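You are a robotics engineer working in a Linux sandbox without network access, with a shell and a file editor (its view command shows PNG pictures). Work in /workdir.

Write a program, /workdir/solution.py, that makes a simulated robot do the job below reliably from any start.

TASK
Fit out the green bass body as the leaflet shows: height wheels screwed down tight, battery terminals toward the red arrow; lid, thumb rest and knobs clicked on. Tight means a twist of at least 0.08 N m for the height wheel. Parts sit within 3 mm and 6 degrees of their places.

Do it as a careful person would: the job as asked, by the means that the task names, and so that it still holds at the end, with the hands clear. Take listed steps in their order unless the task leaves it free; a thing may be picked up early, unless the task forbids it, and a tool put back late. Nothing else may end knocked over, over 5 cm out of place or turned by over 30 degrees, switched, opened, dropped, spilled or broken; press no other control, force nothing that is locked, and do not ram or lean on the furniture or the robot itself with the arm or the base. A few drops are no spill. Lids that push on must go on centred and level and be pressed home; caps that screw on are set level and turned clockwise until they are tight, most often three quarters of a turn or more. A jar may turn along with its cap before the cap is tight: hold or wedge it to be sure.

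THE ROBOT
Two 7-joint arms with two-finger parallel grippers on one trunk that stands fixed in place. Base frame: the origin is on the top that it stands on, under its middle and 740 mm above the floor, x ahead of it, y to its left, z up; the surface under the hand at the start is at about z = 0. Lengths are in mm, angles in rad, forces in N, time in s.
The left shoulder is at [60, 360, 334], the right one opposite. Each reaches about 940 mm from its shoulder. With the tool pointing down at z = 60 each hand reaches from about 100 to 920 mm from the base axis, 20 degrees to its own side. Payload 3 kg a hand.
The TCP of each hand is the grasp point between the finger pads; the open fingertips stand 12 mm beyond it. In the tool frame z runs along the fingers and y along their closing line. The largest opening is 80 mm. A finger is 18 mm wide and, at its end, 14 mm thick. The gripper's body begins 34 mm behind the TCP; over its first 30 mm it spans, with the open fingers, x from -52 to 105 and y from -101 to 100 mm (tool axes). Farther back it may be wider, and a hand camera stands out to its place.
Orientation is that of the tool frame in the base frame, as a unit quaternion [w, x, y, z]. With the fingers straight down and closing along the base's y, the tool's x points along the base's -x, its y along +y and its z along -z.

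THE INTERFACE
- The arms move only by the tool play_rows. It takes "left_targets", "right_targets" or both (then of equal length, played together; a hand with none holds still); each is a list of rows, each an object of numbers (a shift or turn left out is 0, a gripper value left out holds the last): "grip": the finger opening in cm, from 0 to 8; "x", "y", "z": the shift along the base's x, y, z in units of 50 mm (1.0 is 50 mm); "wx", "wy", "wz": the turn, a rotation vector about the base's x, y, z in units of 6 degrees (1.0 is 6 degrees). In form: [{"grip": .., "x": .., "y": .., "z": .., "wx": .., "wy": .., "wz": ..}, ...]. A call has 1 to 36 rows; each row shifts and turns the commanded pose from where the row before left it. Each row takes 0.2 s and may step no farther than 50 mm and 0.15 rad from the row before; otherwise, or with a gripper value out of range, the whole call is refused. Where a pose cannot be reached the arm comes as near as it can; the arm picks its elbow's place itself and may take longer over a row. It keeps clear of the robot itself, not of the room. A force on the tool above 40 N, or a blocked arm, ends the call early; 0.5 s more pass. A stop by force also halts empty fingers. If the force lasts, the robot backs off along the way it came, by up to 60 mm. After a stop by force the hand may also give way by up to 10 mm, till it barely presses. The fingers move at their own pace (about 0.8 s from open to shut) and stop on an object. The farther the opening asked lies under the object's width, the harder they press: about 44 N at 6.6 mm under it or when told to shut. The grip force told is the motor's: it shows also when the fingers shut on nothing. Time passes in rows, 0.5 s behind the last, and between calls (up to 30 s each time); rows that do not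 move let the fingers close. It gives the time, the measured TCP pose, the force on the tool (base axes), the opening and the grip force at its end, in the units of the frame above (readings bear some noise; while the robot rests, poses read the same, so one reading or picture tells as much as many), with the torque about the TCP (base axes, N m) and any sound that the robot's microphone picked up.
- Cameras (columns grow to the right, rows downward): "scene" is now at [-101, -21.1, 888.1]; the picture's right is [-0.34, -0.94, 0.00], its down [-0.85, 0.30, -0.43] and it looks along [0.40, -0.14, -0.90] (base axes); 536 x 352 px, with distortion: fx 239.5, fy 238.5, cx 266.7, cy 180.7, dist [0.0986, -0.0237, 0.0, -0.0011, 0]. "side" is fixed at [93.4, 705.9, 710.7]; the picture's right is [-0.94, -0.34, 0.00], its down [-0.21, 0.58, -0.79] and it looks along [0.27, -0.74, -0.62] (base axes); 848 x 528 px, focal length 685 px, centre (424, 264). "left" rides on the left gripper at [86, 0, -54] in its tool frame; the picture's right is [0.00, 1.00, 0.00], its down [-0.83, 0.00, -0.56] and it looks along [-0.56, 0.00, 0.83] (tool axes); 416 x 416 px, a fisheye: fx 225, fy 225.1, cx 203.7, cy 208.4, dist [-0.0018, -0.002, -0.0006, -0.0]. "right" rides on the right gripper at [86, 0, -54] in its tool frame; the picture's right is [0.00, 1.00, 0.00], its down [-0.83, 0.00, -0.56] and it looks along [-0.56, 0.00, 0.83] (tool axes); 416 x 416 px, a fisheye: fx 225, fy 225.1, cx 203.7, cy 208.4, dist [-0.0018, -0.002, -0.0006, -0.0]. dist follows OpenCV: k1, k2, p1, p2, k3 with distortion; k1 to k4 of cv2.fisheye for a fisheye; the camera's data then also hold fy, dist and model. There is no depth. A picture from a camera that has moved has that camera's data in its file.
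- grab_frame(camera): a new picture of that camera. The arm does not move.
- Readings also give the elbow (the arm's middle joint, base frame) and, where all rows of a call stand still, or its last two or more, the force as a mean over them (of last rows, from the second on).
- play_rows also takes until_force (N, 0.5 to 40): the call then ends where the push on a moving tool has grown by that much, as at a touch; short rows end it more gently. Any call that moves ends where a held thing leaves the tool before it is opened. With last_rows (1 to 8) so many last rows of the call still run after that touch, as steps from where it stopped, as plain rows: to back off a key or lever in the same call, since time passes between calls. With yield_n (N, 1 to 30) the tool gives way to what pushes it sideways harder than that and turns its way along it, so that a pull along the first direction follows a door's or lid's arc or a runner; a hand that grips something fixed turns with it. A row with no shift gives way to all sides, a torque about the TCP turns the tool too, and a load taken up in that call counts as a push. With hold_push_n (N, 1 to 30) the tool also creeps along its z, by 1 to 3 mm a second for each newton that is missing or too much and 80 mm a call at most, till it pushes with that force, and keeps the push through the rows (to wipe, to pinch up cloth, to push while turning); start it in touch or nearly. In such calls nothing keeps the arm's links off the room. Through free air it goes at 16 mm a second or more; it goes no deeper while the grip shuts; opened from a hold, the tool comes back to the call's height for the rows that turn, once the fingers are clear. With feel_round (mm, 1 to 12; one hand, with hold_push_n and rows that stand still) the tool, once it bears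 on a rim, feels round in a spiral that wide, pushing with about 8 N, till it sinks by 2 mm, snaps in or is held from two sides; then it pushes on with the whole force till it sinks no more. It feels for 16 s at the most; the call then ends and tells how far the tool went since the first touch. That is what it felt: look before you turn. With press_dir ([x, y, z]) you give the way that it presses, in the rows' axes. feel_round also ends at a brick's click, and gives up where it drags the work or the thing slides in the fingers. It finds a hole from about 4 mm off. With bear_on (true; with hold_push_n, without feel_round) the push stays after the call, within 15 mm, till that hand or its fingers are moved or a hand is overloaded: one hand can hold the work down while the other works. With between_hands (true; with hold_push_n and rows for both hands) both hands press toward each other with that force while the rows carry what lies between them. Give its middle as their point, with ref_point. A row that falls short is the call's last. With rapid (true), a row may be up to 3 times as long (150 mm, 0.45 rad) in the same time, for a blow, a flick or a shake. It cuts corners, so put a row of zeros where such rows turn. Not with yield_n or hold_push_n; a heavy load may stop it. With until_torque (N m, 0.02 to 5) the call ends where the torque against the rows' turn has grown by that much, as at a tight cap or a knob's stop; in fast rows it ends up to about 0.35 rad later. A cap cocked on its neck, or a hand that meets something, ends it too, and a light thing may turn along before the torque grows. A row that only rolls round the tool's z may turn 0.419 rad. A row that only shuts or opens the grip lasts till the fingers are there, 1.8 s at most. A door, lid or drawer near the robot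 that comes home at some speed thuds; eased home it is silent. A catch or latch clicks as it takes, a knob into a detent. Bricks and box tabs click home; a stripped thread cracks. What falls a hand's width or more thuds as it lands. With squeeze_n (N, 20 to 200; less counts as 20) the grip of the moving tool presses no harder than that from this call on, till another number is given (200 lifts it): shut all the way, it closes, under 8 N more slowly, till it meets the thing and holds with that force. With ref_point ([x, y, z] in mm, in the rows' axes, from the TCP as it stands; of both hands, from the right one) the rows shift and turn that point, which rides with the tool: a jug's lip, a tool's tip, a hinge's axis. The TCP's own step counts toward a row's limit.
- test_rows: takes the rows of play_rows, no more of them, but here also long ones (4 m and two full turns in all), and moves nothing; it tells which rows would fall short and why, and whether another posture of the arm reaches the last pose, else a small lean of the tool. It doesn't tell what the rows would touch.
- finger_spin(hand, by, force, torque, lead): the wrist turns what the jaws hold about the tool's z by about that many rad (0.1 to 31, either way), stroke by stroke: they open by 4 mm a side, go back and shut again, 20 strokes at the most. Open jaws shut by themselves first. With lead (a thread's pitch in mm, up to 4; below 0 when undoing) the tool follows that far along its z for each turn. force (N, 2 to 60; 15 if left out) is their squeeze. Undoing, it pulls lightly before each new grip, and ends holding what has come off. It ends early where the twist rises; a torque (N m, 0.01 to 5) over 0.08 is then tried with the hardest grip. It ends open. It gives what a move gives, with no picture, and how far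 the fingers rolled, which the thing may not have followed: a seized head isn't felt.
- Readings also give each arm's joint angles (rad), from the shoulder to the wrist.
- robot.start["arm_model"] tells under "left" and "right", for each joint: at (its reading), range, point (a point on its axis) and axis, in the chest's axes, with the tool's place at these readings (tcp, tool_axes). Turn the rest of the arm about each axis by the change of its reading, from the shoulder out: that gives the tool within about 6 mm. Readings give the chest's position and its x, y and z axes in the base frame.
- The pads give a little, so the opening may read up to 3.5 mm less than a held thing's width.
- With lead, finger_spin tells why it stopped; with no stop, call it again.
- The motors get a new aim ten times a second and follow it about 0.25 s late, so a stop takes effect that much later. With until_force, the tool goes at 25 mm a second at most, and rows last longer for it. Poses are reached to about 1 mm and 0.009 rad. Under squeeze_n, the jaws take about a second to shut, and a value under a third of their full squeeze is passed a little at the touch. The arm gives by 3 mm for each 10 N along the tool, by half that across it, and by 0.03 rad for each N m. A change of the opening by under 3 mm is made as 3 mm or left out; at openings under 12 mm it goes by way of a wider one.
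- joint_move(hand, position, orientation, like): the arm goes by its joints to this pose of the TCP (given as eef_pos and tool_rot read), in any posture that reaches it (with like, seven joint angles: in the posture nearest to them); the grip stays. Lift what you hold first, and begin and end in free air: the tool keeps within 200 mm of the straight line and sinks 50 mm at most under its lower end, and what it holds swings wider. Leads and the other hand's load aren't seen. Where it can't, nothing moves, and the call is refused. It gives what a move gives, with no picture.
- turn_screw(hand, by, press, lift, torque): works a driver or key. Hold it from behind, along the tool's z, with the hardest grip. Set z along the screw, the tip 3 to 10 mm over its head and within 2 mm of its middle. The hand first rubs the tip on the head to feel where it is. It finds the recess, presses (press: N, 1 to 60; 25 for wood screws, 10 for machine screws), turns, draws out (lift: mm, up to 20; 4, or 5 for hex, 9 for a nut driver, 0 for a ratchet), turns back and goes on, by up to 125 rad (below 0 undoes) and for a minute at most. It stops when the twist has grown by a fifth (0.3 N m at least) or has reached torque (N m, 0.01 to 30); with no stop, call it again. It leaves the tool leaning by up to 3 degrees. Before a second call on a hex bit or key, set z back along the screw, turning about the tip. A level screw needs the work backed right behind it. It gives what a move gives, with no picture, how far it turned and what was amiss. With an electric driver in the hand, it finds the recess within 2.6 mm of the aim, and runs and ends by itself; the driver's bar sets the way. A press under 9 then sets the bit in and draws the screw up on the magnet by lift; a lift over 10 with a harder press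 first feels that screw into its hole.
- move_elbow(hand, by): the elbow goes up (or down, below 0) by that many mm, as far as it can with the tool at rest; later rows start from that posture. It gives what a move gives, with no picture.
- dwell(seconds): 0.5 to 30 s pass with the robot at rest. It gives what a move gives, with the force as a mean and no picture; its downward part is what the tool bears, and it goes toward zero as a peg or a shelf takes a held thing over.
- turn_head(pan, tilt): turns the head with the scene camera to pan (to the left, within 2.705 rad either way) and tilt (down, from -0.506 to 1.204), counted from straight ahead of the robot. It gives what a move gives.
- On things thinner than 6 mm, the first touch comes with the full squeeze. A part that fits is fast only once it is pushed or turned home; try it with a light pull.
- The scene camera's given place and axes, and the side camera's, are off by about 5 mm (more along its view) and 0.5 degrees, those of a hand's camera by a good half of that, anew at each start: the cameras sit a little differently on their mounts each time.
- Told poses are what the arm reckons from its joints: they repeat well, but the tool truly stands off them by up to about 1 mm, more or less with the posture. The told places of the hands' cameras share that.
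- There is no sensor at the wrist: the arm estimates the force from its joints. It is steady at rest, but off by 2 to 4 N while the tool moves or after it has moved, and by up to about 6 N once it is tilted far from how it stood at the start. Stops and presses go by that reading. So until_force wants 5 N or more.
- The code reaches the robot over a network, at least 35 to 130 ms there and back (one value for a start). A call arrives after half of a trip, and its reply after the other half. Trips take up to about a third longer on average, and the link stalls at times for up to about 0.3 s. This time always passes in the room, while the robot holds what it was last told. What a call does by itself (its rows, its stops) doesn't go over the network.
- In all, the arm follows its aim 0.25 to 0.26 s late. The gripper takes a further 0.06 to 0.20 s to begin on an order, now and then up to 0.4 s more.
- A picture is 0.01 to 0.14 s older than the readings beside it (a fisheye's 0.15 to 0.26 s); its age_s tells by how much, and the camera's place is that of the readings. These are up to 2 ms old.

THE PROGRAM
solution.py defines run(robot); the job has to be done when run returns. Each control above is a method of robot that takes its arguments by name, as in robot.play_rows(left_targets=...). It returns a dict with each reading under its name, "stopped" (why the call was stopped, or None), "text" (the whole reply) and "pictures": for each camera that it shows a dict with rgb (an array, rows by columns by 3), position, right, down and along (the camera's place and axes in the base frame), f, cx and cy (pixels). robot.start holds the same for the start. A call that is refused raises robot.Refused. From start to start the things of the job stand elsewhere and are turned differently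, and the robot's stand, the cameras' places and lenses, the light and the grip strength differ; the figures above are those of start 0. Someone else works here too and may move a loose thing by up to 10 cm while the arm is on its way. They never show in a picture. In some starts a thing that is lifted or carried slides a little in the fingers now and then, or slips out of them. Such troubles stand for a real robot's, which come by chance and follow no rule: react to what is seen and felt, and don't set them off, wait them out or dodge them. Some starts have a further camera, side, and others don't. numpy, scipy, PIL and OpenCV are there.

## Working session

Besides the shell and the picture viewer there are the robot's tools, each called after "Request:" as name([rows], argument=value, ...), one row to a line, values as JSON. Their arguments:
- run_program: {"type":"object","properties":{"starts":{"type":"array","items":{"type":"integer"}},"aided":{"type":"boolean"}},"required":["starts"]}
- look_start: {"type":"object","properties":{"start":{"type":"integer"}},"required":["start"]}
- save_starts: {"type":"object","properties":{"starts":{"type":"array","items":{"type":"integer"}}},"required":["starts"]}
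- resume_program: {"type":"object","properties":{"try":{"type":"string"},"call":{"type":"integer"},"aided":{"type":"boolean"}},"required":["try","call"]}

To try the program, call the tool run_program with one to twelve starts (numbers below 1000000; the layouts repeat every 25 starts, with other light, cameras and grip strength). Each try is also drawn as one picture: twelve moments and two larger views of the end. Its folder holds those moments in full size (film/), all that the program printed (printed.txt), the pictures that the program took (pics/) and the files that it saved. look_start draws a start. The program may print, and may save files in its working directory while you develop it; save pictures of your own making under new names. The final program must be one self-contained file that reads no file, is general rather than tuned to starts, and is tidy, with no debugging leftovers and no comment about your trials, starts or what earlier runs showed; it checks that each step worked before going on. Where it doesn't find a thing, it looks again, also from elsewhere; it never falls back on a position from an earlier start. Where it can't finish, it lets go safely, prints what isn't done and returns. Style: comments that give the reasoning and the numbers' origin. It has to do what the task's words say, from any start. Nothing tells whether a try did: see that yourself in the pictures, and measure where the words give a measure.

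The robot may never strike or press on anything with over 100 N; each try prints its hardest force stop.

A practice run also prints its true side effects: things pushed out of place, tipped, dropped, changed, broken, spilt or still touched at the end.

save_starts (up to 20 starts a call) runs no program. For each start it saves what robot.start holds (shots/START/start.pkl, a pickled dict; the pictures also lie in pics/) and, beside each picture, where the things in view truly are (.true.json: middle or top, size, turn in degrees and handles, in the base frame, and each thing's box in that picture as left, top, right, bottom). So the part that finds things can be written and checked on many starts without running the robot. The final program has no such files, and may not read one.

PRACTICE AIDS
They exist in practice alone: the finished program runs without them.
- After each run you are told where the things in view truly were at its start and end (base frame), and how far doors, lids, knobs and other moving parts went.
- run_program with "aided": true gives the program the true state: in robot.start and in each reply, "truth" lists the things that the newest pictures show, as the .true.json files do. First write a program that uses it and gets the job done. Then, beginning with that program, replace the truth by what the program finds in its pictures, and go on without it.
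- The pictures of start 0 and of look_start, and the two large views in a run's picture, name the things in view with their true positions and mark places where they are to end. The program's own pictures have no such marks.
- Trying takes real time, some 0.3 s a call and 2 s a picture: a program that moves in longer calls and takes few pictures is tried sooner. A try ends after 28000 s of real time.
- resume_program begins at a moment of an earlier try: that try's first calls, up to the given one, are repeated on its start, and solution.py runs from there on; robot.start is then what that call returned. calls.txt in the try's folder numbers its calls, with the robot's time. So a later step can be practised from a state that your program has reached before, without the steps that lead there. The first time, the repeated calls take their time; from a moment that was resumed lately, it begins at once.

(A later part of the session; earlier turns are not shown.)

```bash
cd /workdir; cat dev/src/20_room.py dev/src/30_fit.py
```

```text
# ---------------------------------------------------------------- the room

# The body's frame has its origin on the table under the middle between the two pickup cavities,
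# x toward the leaflet and y toward the tail. The bench's surroundings are measured in it too.
BACK_WALL, RIGHT_WALL, LEFT_EDGE, FRONT_EDGE = 375.0, -628.0, 625.0, -440.0
MAT = (163.0, 241.0)
LEAFLET_FOOT, LEAFLET_TOP, LEAFLET_HALF = np.array([181.0, 0, 0]), np.array([328.0, 0, 267]), 212.0
TIP = 12.0  # the fingertips stand this far beyond the TCP


def box_gap(points, low, high):
    """The distance of points from a box; below 0 inside."""
    over = np.maximum(np.asarray(low, float) - points, points - np.asarray(high, float))
    return length(np.maximum(over, 0)) + np.minimum(over.max(-1), 0)


def rod_gap(points, start, end, radius):
    start, span = np.asarray(start, float), np.subtract(end, start)
    along = np.clip(dot(points - start, span) / dot(span, span), 0, 1)
    return length(points - start - along[..., None] * span) - radius


def hand_spheres(opening):
    """Spheres (x, y, z, radius in the tool frame) over the gripper, its camera and its fingers."""
    shell = [(x, y, z, 11) for x in (-10, 10) for y in np.linspace(-91, 91, 11) for z in (-45, -90)]
    shell += [(x, y, -67, 11) for x in (-10, 10) for y in (-91, 91)]
    shell += [(-49, y, z, 5) for y in (-14, 0, 14) for z in (-49, -64, -78)]
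    shell += [(93, 0, -66, 21), (62, 0, -80, 9), (0, 0, -135, 46), (0, 0, -170, 46)]
    shell += [(0, side * y, -130, 24) for side in (1, -1) for y in (50, 78)]
    # A finger is 18 mm wide and 14 mm thick at its end, and thickens from 16 mm up.
    for side in (1, -1):
        for x in (-6, 0, 6):
            shell += [(x, side * (opening / 2 + y), z, 3) for y, z in
                      ((3, 9), (11, 9), (3, -3), (11, -3), (17, -13), (23, -24))]
    return np.array(shell, float)


class Room:
    """What the arms have to keep clear of."""

    def __init__(self):
        self.body = None
        self.leaflet = 0.0
        self.leaflet_doubt = 60.0
        self.things = []

    def furniture_gap(self, points):
        """The distance from the walls, the leaflet, the bass body and the next bench's clutter."""
        p = carry(inverse(self.body), points)
        x, y, z = np.moveaxis(p, -1, 0)
        slope = unit(LEAFLET_TOP - LEAFLET_FOOT)
        over = np.stack([z * slope[0] - (x - LEAFLET_FOOT[0]) * slope[2], z - LEAFLET_TOP[2],
                         np.abs(y - self.leaflet) - LEAFLET_HALF - self.leaflet_doubt], -1)
        # The leaflet's face and top do not meet squarely, so only the larger of those two counts.
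        face = over[..., :2].max(-1)
        leaflet = np.hypot(np.maximum(face, 0), np.maximum(over[..., 2], 0)) + np.minimum(over.max(-1), 0)
        return np.minimum.reduce([BACK_WALL - x, y - RIGHT_WALL, leaflet,
                                  box_gap(p, (-150, -228, -50), (150, 209, BODY_TOP)),
                                  box_gap(p, (-900, 740, -50), (900, 2000, 160))])

    def fittings_gap(self, points):
        """The distance from the space that the body's posts and fitted parts may take up."""
        return box_gap(carry(inverse(self.body), points), (-133, -73, 0), (124, 190, BODY_TOP + 28))

    @staticmethod
    def stand_gap(points):
        """The distance from the robot's fixed parts: the camera post and the two arm bases."""
        p = np.array(points, float)
        p[..., 1] = np.abs(p[..., 1])
        return np.minimum.reduce([rod_gap(p, (0, 0, -50), (0, 0, 35), 53),
                                  box_gap(p, (-130, -26, 55), (74, 26, 112)),
                                  rod_gap(p, (-8, 0, 110), (-100, 0, 888), 28),
                                  rod_gap(p, (60, 360, -50), (60, 360, 90), 71),
                                  rod_gap(p, (60, 360, 90), (60, 360, 334), 58),
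                                  box_gap(p, (-95, 265, -50), (50, 455, 30)),
                                  box_gap(p, (-90, 285, -50), (50, 435, 100))])

    def things_gap(self, points, but=None):
        gaps = [np.full(points.shape[:-1], 500.0)]
        for thing in self.things:
            if thing is not but:
                gaps.append(thing.gap(points))
        return np.minimum.reduce(gaps)

    def open_table(self, points):
        """Whether points lie over bare table: off the mat, the leaflet's foot and the edges."""
        p = carry(inverse(self.body), points)
        x, y = p[..., 0], p[..., 1]
        return ((x < BACK_WALL - 6) & (x > FRONT_EDGE) & (y > RIGHT_WALL + 10) & (y < LEFT_EDGE - 8)
                & ((np.abs(x) > MAT[0] + 3) | (np.abs(y) > MAT[1] + 3))
                & ((x < MAT[0]) | (np.abs(y - self.leaflet) > LEAFLET_HALF + 3)))


def spheres_gap(points, centres, radii):
    return (length(points[..., None, :] - centres) - radii).min(-1)


def find_body(shot):
    """The body's frame to some 5 mm, from its three copper-coloured cavities in the green."""
    cell = 2.0
    xs, ys = np.arange(60, 640, cell), np.arange(-520, 520, cell)
    top = shot.colours(plane(xs, ys, BODY_TOP)) + 5
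    redness = np.clip((top[..., 0] - top[..., 1]) / (top[..., 0] + top[..., 1]), -0.15, 0.25)
    patch = plane(np.arange(-90, 91) * cell, np.arange(-90, 91) * cell, 0)
    best = (-1.0, None)
    for yaw in range(-30, 31, 2):
        p = patch @ turn("z", yaw)
        inside = np.minimum.reduce([box_gap(p, (x - a / 2, y - b / 2, -99), (x + a / 2, y + b / 2, 99))
                                    for x, y, a, b in CAVITIES])
        near = (inside < 24).astype(np.float32)
        pattern = (inside < 0) - np.float32((inside < 0).sum() / near.sum()) * near
        match = cv2.matchTemplate(redness, pattern / np.float32((inside < 0).sum()), cv2.TM_CCORR)
        _, score, _, (j, i) = cv2.minMaxLoc(match)
        if score > best[0]:
            best = (score, lying(xs[i + 90], ys[j + 90], 0, yaw))
    return best


def find_leaflet(shot, body):
    """How far the leaflet stands off the body's middle, from the steps at its two white sides."""
    ys = np.arange(-420.0, 420)
    up = np.linspace(0.05, 0.95, 40)[:, None, None]
    points = LEAFLET_FOOT + up * (LEAFLET_TOP - LEAFLET_FOOT) + ys[:, None] * np.array([0, 1, 0])
    white = np.log(shot.colours(carry(body, points))[..., 2] + 5)
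    step = np.median(white[:, 10:] - white[:, :-10], 0)
    width = int(2 * LEAFLET_HALF)
    both = np.minimum(step[:-width], -step[width:]) + 0.3 * (step[:-width] - step[width:])
    return both.max(), ys[both.argmax() + 5] + LEAFLET_HALF


# ---------------------------------------------------------------- fitting models to edges

def contour(eye, corners):
    """The corners of a convex solid that make up its outline from the eye, in their order."""
    rays = corners - eye
    ahead = unit(rays.mean(0))
    across = unit(np.cross(ahead, (0.31, 0.95, 0.02)))
    flat = rays @ np.array([across, np.cross(ahead, across)]).T / np.maximum(rays @ ahead, 1)[:, None]
    return corners[cv2.convexHull((1000 * flat).astype(np.float32), returnPoints=False)[:, 0]]


def silhouette(eye, corners, step=2.0):
    """Samples along that outline: point, tangent, outward normal."""
    chain = contour(eye, corners)
    links = np.roll(chain, -1, 0) - chain
    # Links are counted by the length that they show, so those that point at the eye get no samples.
    ends = np.cumsum(length(np.cross(links, unit(chain - eye))))
    at = np.arange(step / 2, ends[-1], step)
    k = np.searchsorted(ends, at)
    points = chain[k] + links[k] * (1 - (ends[k] - at) / np.diff(ends, prepend=0)[k])[:, None]
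    normals = unit(np.cross(links[k], points - eye))
    normals *= np.sign(dot(normals, points - corners.mean(0)))[:, None]
    return np.stack([points, unit(links[k]), normals], 1)


def fingers(shot):
    """Both fingers as convex solids: the pad's end, and the carrier that flares out above it."""
    half = shot.opening / 2
    sections = (((0, 13.5, 12), (0, 15, -8)), ((9, 15, -5), (14, 26, -22), (12, 26, -40)))
    return [carry(shot.tool, [(x, side * (half + y), z) for *ys, z in section for y in ys for x in (-9.5, 9.5)])
            for section in sections for side in (1, -1)]


def clear_pixels(shot, solids=(), margin=2):
    """Where a hand camera's picture shows the room: inside the lens, and off the hand and the solids."""
    rows, columns = np.indices(shot.rgb.shape[:2])
    a, b = (columns - shot.centre[0]) / shot.focal[0], (rows - shot.centre[1]) / shot.focal[1]
    # The lens ends 1.05 rad off its axis. The gripper's body hides what lies below an arc that is
    # 0.74 rad from the axis in the middle; the mount's play moves that by up to 0.04 rad.
    clear = ((np.hypot(a, b) < 1.03) & (b < 0.69 - 0.26 * a * a)).astype(np.uint8)
    for corners in fingers(shot) + shot.screens + list(solids):
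        outline = shot.project(silhouette(shot.eye, corners, 3)[:, 0])
        cv2.fillPoly(clear, [np.round(outline * 8).astype(np.int32)], 0, shift=3)
    return cv2.erode(clear, np.ones((2 * margin + 1,) * 2, np.uint8), borderValue=0)


def in_picture(shot, pose, edges):
    """Pixels of edge samples, the edges' normals there, and how a step of the pose moves them."""
    view = inverse(shot.pose) @ pose
    points, tangents, normals = np.moveaxis(edges, 1, 0)
    uv = shot.pixels(carry(view, points))
    rate = np.stack([shot.pixels(carry(view, points + 0.01 * axis)) - uv for axis in np.eye(3)], 1) / 0.01
    along = unit(np.einsum("ni,nij->nj", tangents, rate))
    across = along[:, ::-1] * [1, -1]
    slope = np.einsum("nij,nj->ni", rate, across)
    sign = np.where(dot(slope, normals) < 0, -1, 1)[:, None]
    return uv, across * sign, np.c_[slope, np.cross(points, slope)] * sign


def find_edges(image, uv, across, reach):
    """The offset and strength of the best edge near each pixel. In a one-channel image only steps
    upward count, in a coloured one all."""
    at = np.arange(-reach - 1.5, reach + 1.51, 0.5)
    line = uv[:, None] + at[:, None] * across[:, None]
    aside = across[:, None, ::-1] * [0.8, -0.8]
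    profile = sum(sample(image, line + k * aside, cv2.INTER_CUBIC) for k in (-1, 0, 1)) / 3
    step = (profile[:, 3:] + profile[:, 2:-1] - profile[:, 1:-2] - profile[:, :-3]) / 2
    step, at = (length(step) if step.ndim == 3 else step), (at[3:] + at[:-3]) / 2
    peaks = step[:, 1:-1] * ((step[:, 1:-1] >= step[:, 2:]) & (step[:, 1:-1] > step[:, :-2]))
    k, i = (peaks * np.exp(-(at[1:-1] / reach) ** 2)).argmax(1) + 1, np.arange(len(uv))
    before, top, after = step[i, k - 1], step[i, k], step[i, k + 1]
    offset = at[k] + np.clip(0.25 * (before - after) / np.minimum(before - 2 * top + after, -1e-6), -0.5, 0.5)
    return offset, np.maximum(peaks[i, k - 1], 0)


def measure(shot, image, clear, pose, edges, reach):
    """For the edge samples that show: their points, Jacobian, offsets (px) and trust (0 to 1)."""
    uv, across, jacobian = in_picture(shot, pose, edges)
    shown = sample(clear, uv, cv2.INTER_NEAREST) > 0
    if not shown.any():
        return np.zeros((0, 3)), np.zeros((0, 6)), np.zeros(0), np.zeros(0)
    offset, strength = find_edges(image, uv[shown], across[shown], reach)
    # The pictures' grain makes steps of 2 to 3 grey levels.
    full = 5 if image.ndim == 2 else 12
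    trust = np.minimum(strength / full, 1) ** 2 * np.maximum(1 - (offset / max(0.8 * reach, 1.3)) ** 2, 0) ** 2
    return edges[shown, 0], jacobian[shown], offset, trust


EDGE_NOISE = 0.35  # px, the scatter of the edges round a fitted model


def body_edges(eye):
    """The rims of the cavities and the outlines of the pins, all with green on their outer side."""
    edges = [BODY_RIMS]
    for corners in BODY_PINS:
        outline = silhouette(eye, corners, 1.5)
        # The shafts stand on nuts, so only the upper part of any pin is used.
        edges.append(outline[outline[:, 0, 2] > BODY_TOP + 4])
    return np.concatenate(edges)


BODY_RIMS = np.concatenate([rim(x, y, BODY_TOP, a, b, 4, 2.5) for x, y, a, b in CAVITIES + (NECK_POCKET,)])
BODY_RIMS = BODY_RIMS[BODY_RIMS[:, 0, 1] > -160]
BODY_PINS = [solid(d, d, d / 2, ((BODY_TOP, 0), (BODY_TOP + h, 0)), x, y)
             for x, y, d, h in POSTS + STUDS + THUMB_PINS + SHAFTS]


def greenness(shot):
    return shot.rgb[..., 1] - shot.rgb[..., 0]


def calibrate(shots, body):
    """Finds the body, and how the camera really sits on its hand, from views of it from all sides."""
    mount, drift = MOUNT, np.zeros(12)
    # What is known beforehand: the body lies level and 45 mm high, the mount is right to 3 mm and 0.4 degrees.
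    doubt = np.array([20, 20, 0.3, 1e-3, 1e-3, 0.05, 4, 4, 4, 0.01, 0.01, 0.01])
    masks = [clear_pixels(shot, margin=8) for shot in shots]
    for reach in (16, 14, 12, 8, 6, 4, 3, 2, 2):
        normal, pull, trusts = np.diag(doubt ** -2.0), -drift / doubt ** 2, []
        for shot, clear in zip(shots, masks):
            shot.pose = shot.tool @ mount
            camera = inverse(body) @ shot.pose
            _, jacobian, offset, trust = measure(shot, greenness(shot), clear, body, body_edges(camera[:3, 3]), reach)
            axes, shift, twist = camera[:3, :3], jacobian[:, :3], jacobian[:, 3:]
            jacobian = np.c_[jacobian, -shift @ axes, (np.cross(camera[:3, 3], shift) - twist) @ axes]
            # The edges of one view share the arm's error, so ten of them count as one.
            weighted = jacobian.T * trust / (10 * EDGE_NOISE ** 2)
            normal, pull = normal + weighted @ jacobian, pull + weighted @ offset
            trusts.append(trust)
        step = np.linalg.solve(normal, pull)
        body, mount, drift = nudged(body, step[:6]), nudged(mount, step[6:]), drift + step
    return body, mount, min(trust.mean() for trust in trusts)


def refine(shots, pose, edges_of, doubt, reaches, image_of, solids=(), weight_of=None):
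    """Fits a pose to the edges in some pictures. Gives it with the share of the edges that was found."""
    doubt, drift = np.array(doubt, float), np.zeros(6)
    views = [(shot, image_of(shot), clear_pixels(shot, solids)) for shot in shots]
    for reach in reaches:
        normal, pull, found, count = np.diag(doubt ** -2.0), -drift / doubt ** 2, 0.0, 8.0
        for shot, image, clear in views:
            points, jacobian, offset, trust = measure(shot, image, clear, pose,
                                                      edges_of(carry(inverse(pose), shot.eye)), reach)
            weight = np.ones(len(points)) if weight_of is None else weight_of(points)
            weighted = jacobian.T * trust * weight / (3 * EDGE_NOISE ** 2)
            normal, pull = normal + weighted @ jacobian, pull + weighted @ offset
            found, count = found + trust @ weight, count + weight.sum()
        step = np.linalg.solve(normal, pull)
        pose, drift = nudged(pose, step), drift + step
    return pose, found / count


def part_edges(kind, eye):
    return np.concatenate([silhouette(eye, kind.corners, 1.5 if kind.size[0] < 30 else 2.5), kind.marks])


LEVEL = (3, 3, 0.2, 1e-3, 1e-3, 0.15)  # a part that rests on a known surface can only shift and turn


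def fit_part(shots, kind, pose, doubt=LEVEL, reaches=(5, 4, 3, 2, 2), solids=()):
    doubt = np.r_[doubt[:5], 1e-3 if kind.round else doubt[5]]
    return refine(shots, pose, lambda eye: part_edges(kind, eye), doubt, reaches, lambda shot: shot.rgb, solids)


def fit_body(shots, body, spot, solids):
    """The body's frame, trued up on the edges round one spot of it."""
    return refine(shots, body, body_edges, (2, 2, 0.3, 1e-3, 1e-3, 0.01), (4, 3, 2, 2), greenness, solids,
                  lambda points: 1 / (1 + (length(points[:, :2] - spot[:2]) / 50) ** 2) ** 2)
```

```bash
cd /workdir; cat dev/src/40_move.py dev/src/50_job.py
```

```text
# ---------------------------------------------------------------- moving

TRAVEL = 34.0  # nothing on a travelling hand goes lower: the tallest loose part is 20 mm high


class Arms:
    """Moves the arms clear of the room, in postures of its own choosing."""

    def __init__(self, robot, room):
        self.robot, self.room, self.state = robot, room, robot.start
        self.mount = {hand: MOUNT for hand in HANDS}
        self.bias = {hand: np.zeros(3) for hand in HANDS}
        self.load = {hand: None for hand in HANDS}

    def joints(self, hand):
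        return np.array(self.state[hand + "_joint angles"])

    def opening(self, hand):
        return self.state[hand + "_gripper_width"]

    def force(self, hand):
        return np.array(self.state.get(hand + "_mean force", self.state[hand + "_wrist_force"]))

    def tool(self, hand):
        """The tool's pose, in the same reckoning as the hand's camera."""
        w, x, y, z = self.state[hand + "_tool_rot"]
        return frame(self.state[hand + "_eef_pos"] + self.bias[hand], Rotation.from_quat([x, y, z, w]).as_matrix())

    def call(self, name, **arguments):
        try:
            self.state = getattr(self.robot, name)(**arguments)
        except self.robot.Refused as why:
            raise Trouble(f"{name} was refused: {why}") from why
        return self.state

    def look(self, camera):
        # A fisheye's picture is up to 0.26 s old, and the arm sways for a moment after a move.
        self.call("dwell", seconds=0.6)
        picture = self.robot.grab_frame(camera=camera)["pictures"][camera]
        if camera not in HANDS:
            return Shot(picture)
        shot = Shot(picture, camera, self.opening(camera))
        shot.pose = shot.tool @ self.mount[camera]
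        shot.links = self.links(camera, self.joints(camera))
        if self.load[camera] is not None:
            shot.screens = [carry(shot.tool @ self.load[camera].in_hand, self.load[camera].kind.corners)]
        self.bias[camera] = shot.tool[:3, 3] - self.state[camera + "_eef_pos"]
        return shot

    # -- clearance

    def outline(self, hand, opening=None):
        """Spheres over a hand and what it holds, in the tool frame."""
        spheres = hand_spheres(self.opening(hand) if opening is None else opening)
        load = self.load[hand]
        return spheres if load is None else np.vstack([spheres, load.spheres()])

    def other_arm(self, hand):
        other = OTHER[hand]
        tools, centres = arm_shape(other, self.joints(other))
        shell = np.array([(0, y, -70, 48) for y in (-65, 0, 65)]
                         + [(93, 0, -66, 25), (0, 0, -140, 60), (0, 35, -10, 32), (0, -35, -10, 32)], float)
        return np.vstack([centres[0], carry(tools[0], shell[:, :3])]), np.r_[ARM_RADII, shell[:, 3]]

    def gaps(self, hand, joints, outline, others=True):
        """For rows of joint angles: the least distances from the room and from the robot itself."""
        tools, links = arm_shape(hand, joints)
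        shell = np.einsum("nij,mj->nmi", tools[:, :3, :3], outline[:, :3]) + tools[:, None, :3, 3]
        points, radii = np.concatenate([links[:, 2:], shell], 1), np.r_[ARM_RADII[2:], outline[:, 3]]
        room = (self.room.furniture_gap(points) - radii).min(1)
        low, low_radii = points[:, 3:], radii[3:]
        own = (self.room.stand_gap(low) - low_radii).min(1)
        low, low_radii = points[:, LOWER_ARM.start - 2:], radii[LOWER_ARM.start - 2:]
        for k in range(3):
            own = np.minimum(own, (length(low - links[:, k, None]) - low_radii - ARM_RADII[k]).min(1))
        if others:
            own = np.minimum(own, (spheres_gap(points, *self.other_arm(hand)) - radii).min(1))
        return room, own, shell

    def hand_gap(self, tool, outline):
        """The least distances of a hand alone from the room and from the robot's stand."""
        points, radii = carry(tool, outline[:, :3]), outline[:, 3]
        return (self.room.furniture_gap(points) - radii).min(), (self.room.stand_gap(points) - radii).min()

    def strain(self, hand, joints):
        """How poor postures are: elbow swung aside, joints near their ends, links near things."""
        room, own, _ = self.gaps(hand, joints, COARSE_HAND, others=False)
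        slack = np.minimum(joints - JOINT_MIN, JOINT_MAX - joints)
        cost = (joints[:, 2] ** 2 + 0.12 * joints[:, 4] ** 2 + 60 * (np.maximum(0.16 - slack, 0) ** 2).sum(1)
                + (np.maximum(30 - room, 0) / 15) ** 2 + (np.maximum(SELF_GAP + 25 - own, 0) / 15) ** 2)
        return np.where((room > 1) & (own > SELF_GAP), cost, np.inf)

    def posture(self, hand, tools, near=None):
        """The cost and the angles of the best posture at tools[0] that leads on through the rest."""
        cost, later = None, None
        for tool in reversed(tools):
            joints = postures(hand, tool)
            joints = joints[np.abs(joints[:, 2]) < 1.9]
            if not len(joints):
                return np.inf, None
            own = self.strain(hand, joints) / len(tools)
            if later is not None:
                apart = np.abs(joints[:, None] - later[None]).max(-1)
                own = own + np.where(apart < 0.9, cost + apart ** 2, np.inf).min(1)
            cost, later = own, joints
        if near is not None:
            cost = cost + 0.35 * np.abs(later - near).max(1)
        return cost.min(), later[cost.argmin()]

    def way_is_clear(self, hand, start, end):
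        """Whether the straight way between two postures keeps its distance from everything."""
        count = int(np.abs(end - start).max() / 0.04) + 3
        way = np.linspace(start, end, count)
        outline = self.outline(hand)
        room, own, shell = self.gaps(hand, way, outline)
        low = np.minimum(shell[..., 2] - TRAVEL + 8, self.room.fittings_gap(shell))
        low = (low - outline[:, 3]).min(1)
        # Next to an end that is itself close to something, no more is asked than that end has.
        moved = np.abs(way - start).max(1), np.abs(way - end).max(1)
        for gap, wanted in ((room, 20), (own, SELF_GAP + 6), (low, 8)):
            need = np.minimum(wanted, np.minimum(gap[0] - 2 + 15 * moved[0], gap[-1] - 2 + 15 * moved[1]))
            if (gap < need).any():
                return False
        return True

    def waypoints(self, hand, start, end):
        """Postures to pass through: above both ends, and on an arc round the arm's base."""
        found = []
        for joints in (start, end):
            tool = arm_shape(hand, joints)[0][0]
            out = tool[:3, 3] - SHOULDER[hand]
            out[2] = 0
            home = unit(out) * (420 - length(out))
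            for by in (60 * UP, 150 * UP, 60 * UP + 0.3 * home, 90 * UP + 0.7 * home, -70 * tool[:3, 2]):
                choice = postures(hand, shifted(tool, by))
                if len(choice):
                    found.append(choice[np.abs(choice - joints).max(1).argmin()])
        bearings = []
        for joints in (start, end):
            out = arm_shape(hand, joints)[0][0, :3, 3] - SHOULDER[hand]
            bearings.append(np.arctan2(out[1], out[0]))
        for bearing in (bearings[0], np.mean(bearings), bearings[1]):
            for radius, height in ((340, 130), (460, 130), (400, 220), (360, 360)):
                place = SHOULDER[hand] * [1, 1, 0] + [radius * np.cos(bearing), radius * np.sin(bearing), height]
                choice = postures(hand, tool_at(place, np.degrees(bearing)))
                upright = choice[(np.abs(choice[:, 2]) + np.abs(choice[:, 4])).argmin()]
                for last in (start[6], (start[6] + end[6]) / 2, end[6]):
                    found.append(np.r_[upright[:6], last])
        found = np.array(found)
        room, own, _ = self.gaps(hand, found, self.outline(hand))
        return found[(room > 10) & (own > SELF_GAP + 5)]

    def route(self, hand, end):
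        """The quickest clear chain of postures to `end`. Ways are checked only once they are wanted."""
        start = self.joints(hand)
        if self.way_is_clear(hand, start, end):
            return [end]
        nodes = np.vstack([start, end, self.waypoints(hand, start, end)])
        apart = np.abs(nodes[:, None] - nodes[None])
        # A joint_move takes 0.8 s and 1.3 s more for each rad of the joint that goes farthest.
        seconds = 0.8 + 1.3 * apart.max(-1) + 0.3 * apart[..., :6].sum(-1)
        seconds[0, 1] = 0
        checked = set()
        for _ in range(400):
            _, before = dijkstra(seconds, indices=0, return_predecessors=True)
            if before[1] < 0:
                break
            chain = [1]
            while chain[0]:
                chain.insert(0, before[chain[0]])
            for a, b in zip(chain, chain[1:]):
                if (a, b) not in checked and not self.way_is_clear(hand, nodes[a], nodes[b]):
                    seconds[a, b] = seconds[b, a] = 0
                    break
                checked.add((a, b))
            else:
                return list(nodes[chain[1:]])
        raise Trouble(f"no clear way for the {hand} arm")

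    # -- moves

    def travel(self, hand, tool, joints):
        """Goes to a tool pose through free air, and arrives in the given posture."""
        chain = self.route(hand, joints)
        for k, like in enumerate(chain):
            goal = tool if k == len(chain) - 1 else arm_shape(hand, like)[0][0]
            x, y, z, w = Rotation.from_matrix(goal[:3, :3]).as_quat().tolist()
            reply = self.call("joint_move", hand=hand, position=(goal[:3, 3] - self.bias[hand]).tolist(),
                              orientation=[w, x, y, z], like=like.tolist())
            if reply["stopped"]:
                raise Trouble(f"the {hand} arm was stopped on its way: {reply['stopped']}")

    def reach(self, hand, tools):
        """Travels to tools[0], in a posture that leads on through the others."""
        cost, joints = self.posture(hand, tools, self.joints(hand))
        if not np.isfinite(cost):
            raise Trouble(f"the {hand} arm has no posture for that place")
        self.travel(hand, tools[0], joints)

    def park(self, hand):
        """Holds an arm up over its own side, out of the other's way and of the head's view."""
        bearing = 35 if hand == "left" else 0
        place = SHOULDER[hand] * [1, 1, 0] + turn("z", bearing) @ [330, 0, 340]
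        if length(self.tool(hand)[:3, 3] - place) > 10:
            now = self.joints(hand)
            choice = postures(hand, tool_at(place, bearing))
            joints = choice[(np.abs(choice[:, 2]) + np.abs(choice[:, 4])).argmin()]
            joints[6] = now[6]
            self.travel(hand, arm_shape(hand, joints)[0][0], joints)

    @staticmethod
    def rows(start, goal, step=30.0, grip=None):
        """Rows for a straight move, none longer than `step` mm or 0.12 rad."""
        shift = goal[:3, 3] - start[:3, 3]
        twist = Rotation.from_matrix(goal[:3, :3] @ start[:3, :3].T).as_rotvec()
        count = int(max(1, np.ceil(length(shift) / step), np.ceil(length(twist) / 0.12)))
        values = np.r_[shift / 50, twist / np.radians(6)] / count
        row = dict(zip(("x", "y", "z", "wx", "wy", "wz"), values.tolist()))
        if grip is not None:
            row["grip"] = float(np.clip(grip, 0, 80)) / 10
        return [dict(row) for _ in range(count)]

    def play(self, hand, rows, **options):
        for first in range(0, len(rows), 36):
            reply = self.call("play_rows", **{hand + "_targets": rows[first:first + 36]}, **options)
            if reply["stopped"]:
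                break
        return reply

    def slide(self, hand, goal, step=30.0, grip=None, **options):
        return self.play(hand, self.rows(self.tool(hand), goal, step, grip), **options)

    def can_follow(self, hand, tools):
        """Whether the robot itself expects to get through these poses, one after the other."""
        stations = [self.tool(hand)] + list(tools)
        rows = [row for a, b in zip(stations, stations[1:]) for row in self.rows(a, b, 20)]
        return "fall short" not in self.robot.test_rows(**{hand + "_targets": rows[:36]})["text"]

    def sight(self, eye, points, spheres):
        """Whether neither furniture nor the robot's stand nor these spheres hide points from the eye."""
        rays = eye - points
        stations = points[..., None, :] + np.linspace(0.02, 0.8, 16)[:, None] * rays[..., None, :]
        free = np.minimum(self.room.furniture_gap(stations), self.room.stand_gap(stations)).min(-1) > 1
        for centre, radius in zip(*spheres):
            along = np.clip(dot(centre - points, rays) / dot(rays, rays), 0, 1)
            free &= length(points + along[..., None] * rays - centre) > radius + 8
        return free

    def links(self, hand, joints):
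        """Spheres over all of the robot that may come into this hand's picture."""
        centres, radii = self.other_arm(hand)
        return np.vstack([centres, arm_shape(hand, joints)[1][0, :-3]]), np.r_[radii, ARM_RADII[:-3]]


SELF_GAP = 12.0
COARSE_HAND = np.array([(0, y, z, 24) for y in (-78, 0, 78) for z in (-58, -130)] + [(93, 0, -66, 21)], float)


# ---------------------------------------------------------------- the job

class Job:
    def __init__(self, robot):
        self.room = Room()
        self.arms = Arms(robot, self.room)
        self.body = {}

    def use(self, hand):
        self.arms.park(OTHER[hand])

    def find_bench(self):
        """Finds the body and the leaflet with the head's camera."""
        arms, best = self.arms, (-1.0, None, None)
        for pan in (0.0, -0.35, 0.35):
            arms.call("turn_head", pan=pan, tilt=1.1)
            shot = arms.look("scene")
            best = max(best, find_body(shot) + (shot,), key=lambda found: found[0])
            if best[0] > 0.15:
                break
        if best[0] < 0.08:
            raise Trouble("the bass body is not to be seen")
        self.room.body = best[1]
        for hand in HANDS:
            arms.park(hand)
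        shot = arms.look("scene")
        self.room.body = max(best[:2], find_body(shot), key=lambda found: found[0])[1]
        score, self.room.leaflet = find_leaflet(shot, self.room.body)
        self.room.leaflet_doubt = 10.0 if score > 0.4 else 60.0

    def calibrate(self, hand):
        """Looks at the body from four sides and from higher up; that tells the camera's mount."""
        arms, shots = self.arms, []
        self.use(hand)
        middle = carry(self.room.body, (-10, 60, 0))
        out = middle - SHOULDER[hand]
        bearing = np.degrees(np.arctan2(out[1], out[0]))
        way = 1 if hand == "right" else -1
        for swing, height in ((-90, 135), (0, 135), (90, 135), (170, 135), (40, 230)):
            yaw = bearing + way * swing
            try:
                arms.reach(hand, [tool_at(middle + turn("z", yaw) @ [45, 0, height], yaw)])
            except Trouble:
                continue
            shots.append(arms.look(hand))
        if len(shots) < 3:
            raise Trouble(f"the {hand} hand can't get over the body")
        self.body[hand], arms.mount[hand], share = calibrate(shots, self.room.body)
        if share < 0.3:
            raise Trouble(f"the {hand} camera can't make out the body's edges")
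        self.room.body = self.body[hand]
        return share

    def views(self, hand, cells, height, spacing):
        """Yields, one by one, the pose and posture that bring most of the unseen cells into view."""
        arms = self.arms
        aims = np.unique(np.round(cells / spacing) * spacing * [1, 1, 0], axis=0)
        tools = []
        for yaw in range(0, 360, 30):
            for lean in (-15, 10):
                camera = tool_at((0, 0, 0), yaw, lean) @ MOUNT
                # The middle of what the fingers leave free lies 0.3 rad above the camera's axis.
                ray = camera[:3, :3] @ [0, -np.sin(0.3), np.cos(0.3)]
                tools += [tool_at(aim + ray * height / ray[2] - camera[:3, 3], yaw, lean) for aim in aims]
        shown = []
        for tool in tools:
            seen = carry(inverse(tool @ MOUNT), cells)
            shown.append(in_view(seen, 0) & (length(seen) < 1.35 * height))
        shown, unseen, checked = np.array(shown), np.ones(len(cells), bool), {}
        while True:
            gain = (shown & unseen).sum(1)
            while gain.max() > 0 and gain.argmax() not in checked:
                k = gain.argmax()
                cost, joints = np.inf, None
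                if min(arms.hand_gap(tools[k], hand_spheres(80))) > 20:
                    cost, joints = arms.posture(hand, [tools[k]])
                shown[k] &= cost < 1.5
                if cost < 1.5:
                    shown[k, shown[k]] = arms.sight(carry(tools[k], MOUNT[:3, 3]), cells[shown[k]], arms.links(hand, joints))
                checked[k], gain[k] = joints, (shown[k] & unseen).sum()
            if gain.max() == 0:
                return
            k = gain.argmax()
            unseen &= ~shown[k]
            yield tools[k], checked[k], gain[k]

    def table_cells(self, hand):
        cells = carry(self.room.body, plane(np.arange(-310, 361, 25.0), np.arange(-550, 591, 25.0), 8)).reshape(-1, 3)
        side = cells[:, 1] > 0 if hand == "left" else cells[:, 1] <= 0
        return cells[side & self.room.open_table(cells) & (self.room.stand_gap(cells) > 15)]
```

```bash
cd /workdir; cat dev/harness.py dev/phys.py dev/showfit.py dev/offline.py dev/showsurvey.py; cat solution.py; ls runs
```

```text
import pickle,time,json,numpy as np
np.set_printoptions(precision=2,suppress=True,linewidth=190)
class Spy:
    """logs calls; keeps last truth"""
    def __init__(s,robot,verbose=False):
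        s._r=robot; s.start=robot.start; s.Refused=robot.Refused; s.truth={}; s.verbose=verbose; s.n=0; s.log=open('spy.txt','w'); s.t=0
        s._note(robot.start)
    def _note(s,r):
        s.last_truth=r.get('truth')
    def __getattr__(s,name):
        f=getattr(s._r,name)
        def g(**k):
            short={a:(f'{len(b)} rows {json.dumps({x:round(y,3) for x,y in b[0].items() if abs(y)>1e-4})}' if a.endswith('_targets') else (np.round(b,2).tolist() if isinstance(b,(list,tuple,float)) else b)) for a,b in k.items()}
            s.n+=1
            try: r=f(**k)
            except s.Refused as e:
                print('REFUSED',name,short,e); print(s.n,'REFUSED',name,short,e,file=s.log,flush=True); raise
            s._note(r)
            h=k.get('hand') or k.get('camera') or ('left' if 'left_targets' in k else 'right')
            info=''
            if h in('left','right') and h+'_eef_pos' in r:
                info=f"pos {r[h+'_eef_pos']} F {r[h+'_wrist_force']} w {r[h+'_gripper_width']} g {r[h+'_grasp_force']}"
                if 'like' in k: info+=f" dq {np.abs(np.array(k['like'])-r[h+'_joint angles']).max():.2f}"
            known=('time_s','left_','right_','chest','head pan','truth')
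            extra=' | '.join(l for l in r.get('text','').split('\n') if l and not l.startswith(known) or 'mean' in l)
            s.t=r.get('time_s',s.t)
            line=f"{s.n} t={s.t} {name} {short} -> {info} {extra if name!='grab_frame' else ''}"
            print(line,file=s.log,flush=True)
            if s.verbose and name not in('grab_frame','joint_move') or r.get('stopped'): print(line[:420])
            return r
        return g
def pack(shot):
    d=dict(shot.__dict__); d['rgb']=shot.rgb.astype(np.uint8); return d
def unpack(d,Shot):
    s=Shot.__new__(Shot); s.__dict__.update(d); s.rgb=s.rgb.astype(np.float32); return s
def truth_things(tr,S):
    K={'pickup pad':(S.PAD,90),'soapbar pickup':(S.PICKUP,90),'bridge bar':(S.BRIDGE,90),'saddle':(S.SADDLE,90),'tailpiece':(S.TAILPIECE,90),
       'nine-volt battery':(S.BATTERY,0),'height wheel':(S.WHEEL,0),'battery lid':(S.LID,0),'wooden thumb rest':(S.THUMB_REST,0),'black knurled knob':(S.BLACK_KNOB,0)}
    out=[]
    for t in tr:
        if t['name'] in K:
            k,o=K[t['name']]; out.append(S.Thing(k,S.lying(t['centre'][0],t['centre'][1],t['foot_top_z'][0],t['yaw']+o)))
    return out
import sys; sys.path.insert(0,'/workdir/dev')
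import sol
from sol import *
from harness import *
cv2.setNumThreads(1)
GRIP={PAD:18,PICKUP:22,WHEEL:13.5,BRIDGE:16,SADDLE:20.5,TAILPIECE:14.5,THUMB_REST:15,BATTERY:23.5,LID:17,BLACK_KNOB:15.5,CHROME_KNOB:15.5}
class P:
    def __init__(s,robot):
        s.robot=Spy(robot); s.job=Job(s.robot); s.arms=s.job.arms; s.room=s.job.room; s.log=[]; s.fitted=[]
    def setup(s,hands):
        s.job.find_bench()
        for h in hands:
            s.job.calibrate(h); d=inverse(MOUNT)@s.arms.mount[h]
            print(h,s.job.body[h][:3,3],round(yaw_of(s.job.body[h]),2),d[:3,3])
        s.save()
    def save(s): pickle.dump(dict(log=s.log,body=s.job.body,room=(s.room.body,s.room.leaflet),mount=s.arms.mount,bias=s.arms.bias),open('log.pkl','wb'))
    def load(s,run):
        L=pickle.load(open(f'/workdir/runs/{run}/log.pkl','rb')); s.job.body=L['body']; s.room.body,s.room.leaflet=L['room']; s.room.leaflet_doubt=10; s.arms.mount=L['mount']
        for h in HANDS: s.arms.look(h)
    def look(s,h,tag,kind=None,pose=None):
        shot=s.arms.look(h); s.log.append([tag,pack(shot),kind and kind.name,pose]); return shot
    def truth(s,kind,near):
        t=min((t for t in s.robot.last_truth if truth_things([t],sol) and truth_things([t],sol)[0].kind is kind),key=lambda t:np.hypot(*(np.array(t['centre'][:2])-near[:2])))
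        return t
    def pick(s,h,kind,near,squeeze=None,yaws=None):
        a=s.arms; s.job.use(h)
        th=truth_things([s.truth(kind,np.array(near))],sol)[0] if kind is not CHROME_KNOB else Thing(kind,lying(*near,0))
        best=(np.inf,)
        for dy in (yaws or (range(0,360,30) if kind.round else (0,180))):
            yaw=yaw_of(th.pose)+dy
            tools=[tool_at(th.place+turn('z',yaw)@[dx,0,z],yaw) for dx,z in((50,80),(0,kind.height+24),(0,GRIP[kind]))]
            c,j=a.posture(h,tools,a.joints(h))
            if c<best[0]: best=(c,j,tools,yaw)
        c,j,tools,yaw=best; th.pose=lying(*th.place,yaw); p0=th.pose
        a.travel(h,tools[0],j); s1=s.look(h,'over',kind,p0)
        w=5 if kind is LID else kind.size[1]
        a.slide(h,tools[1],grip=w+16); s2=s.look(h,'pre',kind,p0)
        for shots in([s1],[s2],[s1,s2]):
            pose,q=fit_part(shots,kind,p0); d=inverse(p0)@pose; print('  fit',kind.name,d[:3,3],round(yaw_of(d),2),round(q,2))
        pose[2,3]=0; th.pose=pose; g=tool_at(th.place*[1,1,0]+[0,0,GRIP[kind]],yaw_of(pose))
        a.slide(h,g,step=10); a.slide(h,g)
        r=a.play(h,[dict(grip=0)],**({'squeeze_n':squeeze} if squeeze else {'squeeze_n':200}))
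        print('  grip',r[h+'_gripper_width'],r[h+'_grasp_force'],r[h+'_wrist_force'])
        th.in_hand=inverse(a.tool(h))@th.pose; th.in_hand[1,3]=0; a.load[h]=th
        s.held(h,'closed')
        a.slide(h,shifted(g,[0,0,70]),step=15); s.held(h,'lifted')
        return th
    def held(s,h,tag):
        a=s.arms; th=a.load[h]; shot=s.look(h,tag,th.kind,None); shot.screens=[]; p0=shot.tool@th.in_hand; s.log[-1][3]=p0
        pose,q=fit_part([shot],th.kind,p0,(2,2,.2,1e-3,1e-3,.03),(3,2,2)); d=inverse(p0)@pose
        print('  held',tag,d[:3,3],round(yaw_of(d),2),round(q,2),'w',a.opening(h)); return shot
    def hover(s,h,seat,entry,yaws=None,on=None):
        """seat: body-frame pose; entry: underside height to hover at"""
        a=s.arms; th=a.load[h]; B=s.job.body[h]; best=(np.inf,)
        for dy in (yaws or (range(0,360,90) if th.kind.round else (0,180))):
            S=seat@lying(0,0,0,dy); g=B@S@inverse(th.in_hand); lift=entry-seat[2,3]
            tools=[shifted(g,turn('z',yaw_of(g))@[60,0,0]+[0,0,122-g[2,3]]),shifted(g,[0,0,lift]),g]
            c,j=a.posture(h,tools,a.joints(h))
            if c<best[0]: best=(c,j,tools,S)
        c,j,tools,S=best
        a.travel(h,tools[0],j); shot=s.look(h,'seat',None,B)
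        solids=[carry(B@t.pose,t.kind.corners) for t in s.fitted]
        B2,q=fit_body([shot],B,seat[:3,3],solids); print('  body',(inverse(B@S)@B2@S)[:3,3],round(q,2),'tool yaw',round(yaw_of(tools[0])))
        if on is not None:
            p2,q=fit_part([shot],on.kind,B2@on.pose,solids=[carry(B@t.pose,t.kind.corners) for t in s.fitted if t.kind is SADDLE]); print('  on',(inverse(B2@on.pose)@p2)[:3,3],round(q,2)); B2=p2@inverse(on.pose)
        s.B=B2; s.S=S; g=B2@S@inverse(th.in_hand)
        a.slide(h,shifted(g,[0,0,tools[0][2,3]-g[2,3]]),step=30)
        a.slide(h,shifted(g,[0,0,lift]),step=12); a.slide(h,shifted(g,[0,0,lift]))
        s.held(h,'hover'); shot=s.look(h,'hoverb',None,B2)
        B3,q=fit_body([shot],B2,seat[:3,3],solids); print('  body2',(inverse(B2@S)@B3@S)[:3,3],round(q,2))
        s.g=g
        return g
    def under(s,h):
        return (inverse(s.B)@s.arms.tool(h)@s.arms.load[h].in_hand)[:3,3]
    def probe(s,h,to,step=1.0,limit=14):
        a=s.arms; f0=a.force(h); out=[]
        cmd=s.under(h)[2]
        while cmd>to+.01:
            d=min(step,cmd-to); cmd-=d
            r=a.play(h,[dict(z=-d/50)]); f=a.force(h)-f0
            snd=[l for l in r['text'].split('\n') if 'heard' in l]
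            out.append(f"{cmd:.1f}/{s.under(h)[2]:.1f}:{f[0]:.0f},{f[1]:.0f},{f[2]:.0f}{snd or ''}")
            if f[2]>limit or r['stopped']: break
        print('  probe',' '.join(out)); return cmd
    def release(s,h,rise=45,extra=10):
        a=s.arms; th=a.load[h]; w=5 if th.kind is LID else th.kind.size[1]
        r=a.play(h,[dict(grip=(w+extra)/10)]); a.load[h]=None
        a.slide(h,shifted(a.tool(h),[0,0,rise]),step=15)
        a.slide(h,shifted(a.tool(h),turn('z',yaw_of(a.tool(h)))@[55,0,0]),grip=80)
        s.look(h,'after',th.kind,s.B@s.S)
        t=s.truth(th.kind,(s.B@s.S)[:3,3]) if th.kind is not CHROME_KNOB else None
        if t: print('  truth',th.kind.name,carry(inverse(s.B),t['centre']),t['yaw'],t['tilt'],t['foot_top_z'])
        th.pose=s.S; s.fitted.append(th); s.save()

    def survey(s):
        a=s.arms; job=s.job; job.find_bench()
        for hand in HANDS:
            q=job.calibrate(hand); d=inverse(MOUNT)@a.mount[hand]
            print(hand,job.body[hand][:3,3],round(yaw_of(job.body[hand]),2),round(q,2))
            V=[v for v in job.views(hand,job.table_cells(hand),240,70) if v[2]>1]
            while V:
                k=int(np.argmin([np.abs(v[1]-a.joints(hand)).max() for v in V])); tool,joints,_=V.pop(k)
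                try: a.travel(hand,tool,joints)
                except Trouble as e: print(e); continue
                s.look(hand,'survey')
        s.save(); pickle.dump(s.robot.last_truth,open('truth.pkl','wb'))
    def things(s,kind=None): return [t for t in truth_things(s.robot.last_truth,sol) if kind in (None,t.kind)]
    def closeups(s):
        a=s.arms
        for h in ('right','left'):
            s.job.use(h)
            for th in sorted(s.things(),key=lambda t:t.place[0]):
                if (th.place[1]>0)!=(h=='left'): continue
                best=(np.inf,)
                for dy in range(0,360,90):
                    yaw=yaw_of(th.pose)+dy; t=tool_at(th.place+turn('z',yaw)@[55,0,85],yaw)
                    if min(a.hand_gap(t,hand_spheres(80)))<15: continue
                    c,j=a.posture(h,[t],a.joints(h)); c+=.3*(dy%180>0)
                    if c<best[0]: best=(c,j,t)
                if best[0]<2.2:
                    try: a.travel(h,best[2],best[1]); s.look(h,'close',th.kind,th.pose)
                    except Trouble as e: print(e)
        s.save()
    def easy(s,kind,hands=HANDS):
        a=s.arms; out=[]
        for th in s.things(kind):
            if th.place[2]>20: continue
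            for h in hands:
                for dy in (range(0,360,90) if kind.round else (0,180)):
                    g=tool_at(th.place+[0,0,GRIP[kind]],yaw_of(th.pose)+dy)
                    c,j=a.posture(h,[shifted(g,turn('z',yaw_of(g))@[50,0,66]),g]); out.append((c+.2*((th.place[1]>0)!=(h=='left')),h,tuple(th.place[:2])))
        return min(out)[1:]
    def take(s,kind,squeeze=None):
        h,xy=s.easy(kind); print(kind.name.upper(),h,np.array(xy)); s.pick(h,kind,xy,squeeze); return h
    def drag(s,kind,lean,press):
        a=s.arms; h,xy=s.easy(kind); s.job.use(h); xy=np.array(xy); t0=s.truth(kind,xy)
        others=[t for t in s.things() if length(t.place[:2]-xy)>3]; best=(-1e9,)
        for an in range(0,360,30):
            way=np.r_[xy,8]+np.linspace(0,1,6)[:,None]*(turn('z',an)@[40,0,0])
            g=min(min(t.gap(way).min() for t in others),s.room.furniture_gap(way).min()-40,s.room.stand_gap(way).min()-150)
            if g>best[0]: best=(g,an)
        an=best[1]; d=turn('z',an)@[40,0,0]; best=(np.inf,)
        for yaw in (an,an+180):
            t=tool_at((0,0,0),yaw,lean); tip=t[:3,:3]@[-9*np.sign(lean)*-1,0,12]
            t=shifted(t,np.r_[xy,kind.height]-tip)
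            c,j=a.posture(h,[shifted(t,[0,0,45]),t,shifted(t,d)],a.joints(h))
            if c<best[0]: best=(c,j,t,yaw)
        c,j,t,yaw=best
        a.travel(h,shifted(t,[0,0,45]),j); a.slide(h,shifted(t,[0,0,4]),step=10,grip=0); a.call('dwell',seconds=.6); f0=a.force(h)
        a.slide(h,shifted(t,[0,0,-press]),step=2); f1=a.force(h); s.look(h,'drag')
        p0=a.tool(h)[:3,3]
        r=a.play(h,[dict(x=d[0]/500,y=d[1]/500)]*10); f2=a.force(h); s.look(h,'drag'); p1=a.tool(h)[:3,3]
        a.slide(h,shifted(a.tool(h),[0,0,60]),step=10); s.look(h,'drag'); t1=s.truth(kind,xy+d[:2]/2)
        print('drag',kind.name,'lean',lean,'pull' if yaw!=an else 'push',d,'tool',p1-p0,'part',np.subtract(t1['centre'],t0['centre']),t1['yaw']-t0['yaw'],t1['tilt'],f1-f0,f2-f0); s.save()
import sys,pickle; sys.path.insert(0,'/workdir/dev')
import sol
from sol import *
from harness import *
KIND={k.name:k for k in sol.__dict__.values() if isinstance(k,Kind)}
def overlay(shot,pose,edges,centre,half=60,zoom=4,solids=(),image=None):
    uv,across,_=in_picture(shot,pose,edges); c=shot.project(np.array([centre]))[0]
    M=np.array([[-zoom,0,zoom*(half+c[0])],[0,-zoom,zoom*(half+c[1])]])
    im=cv2.warpAffine(shot.rgb,M,(2*half*zoom,2*half*zoom),flags=cv2.INTER_CUBIC)
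    im=np.clip(255*(np.maximum(im,0)/np.percentile(im,99.5))**.8,0,255).astype(np.uint8)
    clear=clear_pixels(shot,solids); ok=sample(clear,uv,cv2.INTER_NEAREST)>0
    off,st=find_edges(shot.rgb if image is None else image,uv,across,2)
    for u,o,f,t in zip(uv,ok,off,st):
        if o:
            p=M@np.r_[u,1]; cv2.circle(im,(int(p[0]*8),int(p[1]*8)),10,(0,255,0) if abs(f)<.5 and t>4 else (255,0,255),-1,cv2.LINE_AA,shift=3)
    return im
def sheet(ims,n=4,path='/tmp/a.png'):
    ims=list(ims)
    while len(ims)%n: ims.append(ims[0]*0)
    cv2.imwrite(path,np.vstack([np.hstack(ims[i:i+n]) for i in range(0,len(ims),n)])[...,::-1])
import sys,pickle,json,glob; sys.path.insert(0,'/workdir/dev')
import sol
from sol import *
from harness import *
class Fake:
    class Refused(Exception): pass
    def __init__(s,start): s.start=start
def layout(k):
    st=pickle.load(open(f'/workdir/shots/{k}/start.pkl','rb')); job=Job(Fake(st)); shot=Shot(st['pictures']['scene'])
    job.room.body=find_body(shot)[1]; job.room.leaflet=find_leaflet(shot,job.room.body)[1]; job.room.leaflet_doubt=10
    st['left_joint angles']=[-0.61,-0.71,0.0,2.7,-0.0,1.15,0.11]; st['right_joint angles']=[0,-0.71,0.0,2.7,-0.0,1.15,0.11]
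    job.room.things=truth_things(json.load(open(f'/workdir/shots/{k}/pics/000_scene.true.json'))['things'],sol)
    return job
import sys,pickle; sys.path.insert(0,'/workdir/dev')
from sol import *
from harness import *
L=pickle.load(open(f'/workdir/runs/{sys.argv[1]}/log.pkl','rb'))
out=[]
for d,tr in L['survey']:
    s=unpack(d,Shot); out.append(d['rgb'][::-1,::-1,::-1])
    print(s.hand,s.eye,[t['name'][:8] for t in (tr or [])] if isinstance(tr,list) else type(tr))
while len(out)%4: out.append(out[0]*0)
cv2.imwrite('/tmp/a.png',np.vstack([np.hstack(out[i:i+4]) for i in range(0,len(out),4)]))
import sys,os,traceback; sys.path.insert(0,'/workdir/dev')
from phys import *
def attempt(f):
    try: f()
    except Exception: traceback.print_exc(file=sys.stdout)
def run(robot):
    k=int(os.getcwd().split('start')[-1])%25
    p=P(robot); a=p.arms; p.survey()
    if k==3:
        h=p.take(BATTERY); p.hover(h,lying(104.1,104,26,90),48); p.probe(h,34.5,2); p.release(h)
        for x,torques in((46,(.15,)),(-46,(.15,.3,.5,.8))):
            h=p.take(WHEEL); p.hover(h,lying(x,121.1,45),70); p.probe(h,52,6,6); p.probe(h,48,1,4)
            for tq in torques:
                for n in range(3):
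                    t=p.robot.t; r=a.call('finger_spin',hand=h,by=31,force=15,torque=tq,lead=1.5); w=p.truth(WHEEL,a.tool(h)[:3,3])
                    print('  spin',tq,round(p.robot.t-t),p.under(h),w['yaw'],w['foot_top_z'],[l for l in r['text'].split('\n') if l.startswith(('fing','strok','stop','heard'))])
                    if r['stopped']: break
            p.release(h,extra=14)
        h=p.take(BRIDGE); p.hover(h,lying(0,121.1,53),70); p.probe(h,55,5); p.probe(h,50,1,8); p.release(h); br=p.fitted[-1]
        for x in (9.5,28.5):
            h=p.take(SADDLE); p.hover(h,lying(x,121.1,57),68,on=br); p.probe(h,52,1,8); p.release(h)
        h=p.take(TAILPIECE); p.hover(h,lying(0,177.3,45),63); p.probe(h,49,3); p.probe(h,41,1,8); p.release(h)
        h=p.take(THUMB_REST); p.hover(h,lying(78,-1,45,90),56); p.probe(h,48,3); p.probe(h,30,1,34); p.release(h)
    elif k==8:
        for kind,lean,press in((SADDLE,0,3),(SADDLE,22,3),(SADDLE,-22,3),(WHEEL,22,3),(BLACK_KNOB,22,3),(BRIDGE,22,3),(TAILPIECE,-22,3),(PICKUP,22,3),(PICKUP,22,6),(PAD,22,3),(THUMB_REST,22,3),(LID,22,3)):
            attempt(lambda:p.drag(kind,lean,press))
    elif k==9:
        def tol(kind,seat,entry,top,offs):
            h=p.take(kind); g=p.hover(h,seat,entry); up=entry-seat[2,3]
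            for o in offs:
                a.slide(h,shifted(g,[0,0,up]),step=5); a.slide(h,shifted(g,[o[0],o[1],up])); a.slide(h,shifted(g,[o[0],o[1],up])); print(' off',o,p.under(h)-seat[:3,3]); p.probe(h,top-7,1.5,10)
            a.slide(h,shifted(g,[0,0,up]),step=5); p.held(h,'end'); a.slide(h,shifted(g,[0,0,up])); p.probe(h,seat[2,3]-1,2,6); p.release(h)
        attempt(lambda:tol(WHEEL,lying(46,121.1,50),70,67,((1,0),(0,1.5),(-2,0),(0,-3))))
        attempt(lambda:tol(BLACK_KNOB,lying(-98.2,157.1,48),61,58,((1,0),(0,1.5),(-2,0),(0,-3))))
        attempt(lambda:tol(TAILPIECE,lying(0,177.3,45),63,60,((1,0),(0,1.5),(-2,0),(0,-3))))
        attempt(lambda:tol(THUMB_REST,lying(78,-1,46,90),56,53,((1,0),(0,1.5),(-2,0),(0,-3))))
    elif k==10:
        out=[]
        for h,target,bear,r0,yaws in (('right',(60,-360),0,290,(0,180,90)),('right',(60,-360),-50,290,(0,180,90)),('left',(60,-360),60,220,(0,180,90,45)),('left',(0,0),20,230,(0,180,90)),('right',(0,0),-75,190,(0,180,90))):
            p.job.use(h); u=turn('z',bear)[:,0]
            for dy in yaws:
                for lean in (0,-30,20):
                    t=tool_at(np.r_[target,75]+r0*u,bear+dy,lean)
                    c,j=a.posture(h,[t,shifted(t,-50*u),shifted(t,-100*u)],a.joints(h))
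                    if not np.isfinite(c): c,j=a.posture(h,[t,shifted(t,-50*u)],a.joints(h))
                    if not np.isfinite(c) or min(a.hand_gap(t,hand_spheres(80)))<8: continue
                    try: a.travel(h,t,j)
                    except Trouble as e: print(e); continue
                    r=p.robot.test_rows(**{h+'_targets':[dict(x=-u[0]*.1,y=-u[1]*.1)]*36})
                    out.append((h,t,u,a.joints(h),a.joints(OTHER[h]),r['text']))
        pickle.dump(out,open('oracle.pkl','wb'))
    else: p.closeups()
002_start1
003_start1
004_start1
005_start1
005_start2
006_start2
007_start0
007_start1
008_start1
009_start0
009_start10
009_start11
009_start2
009_start26
009_start3
009_start4
009_start5
009_start6
009_start7
009_start8
009_start9
```

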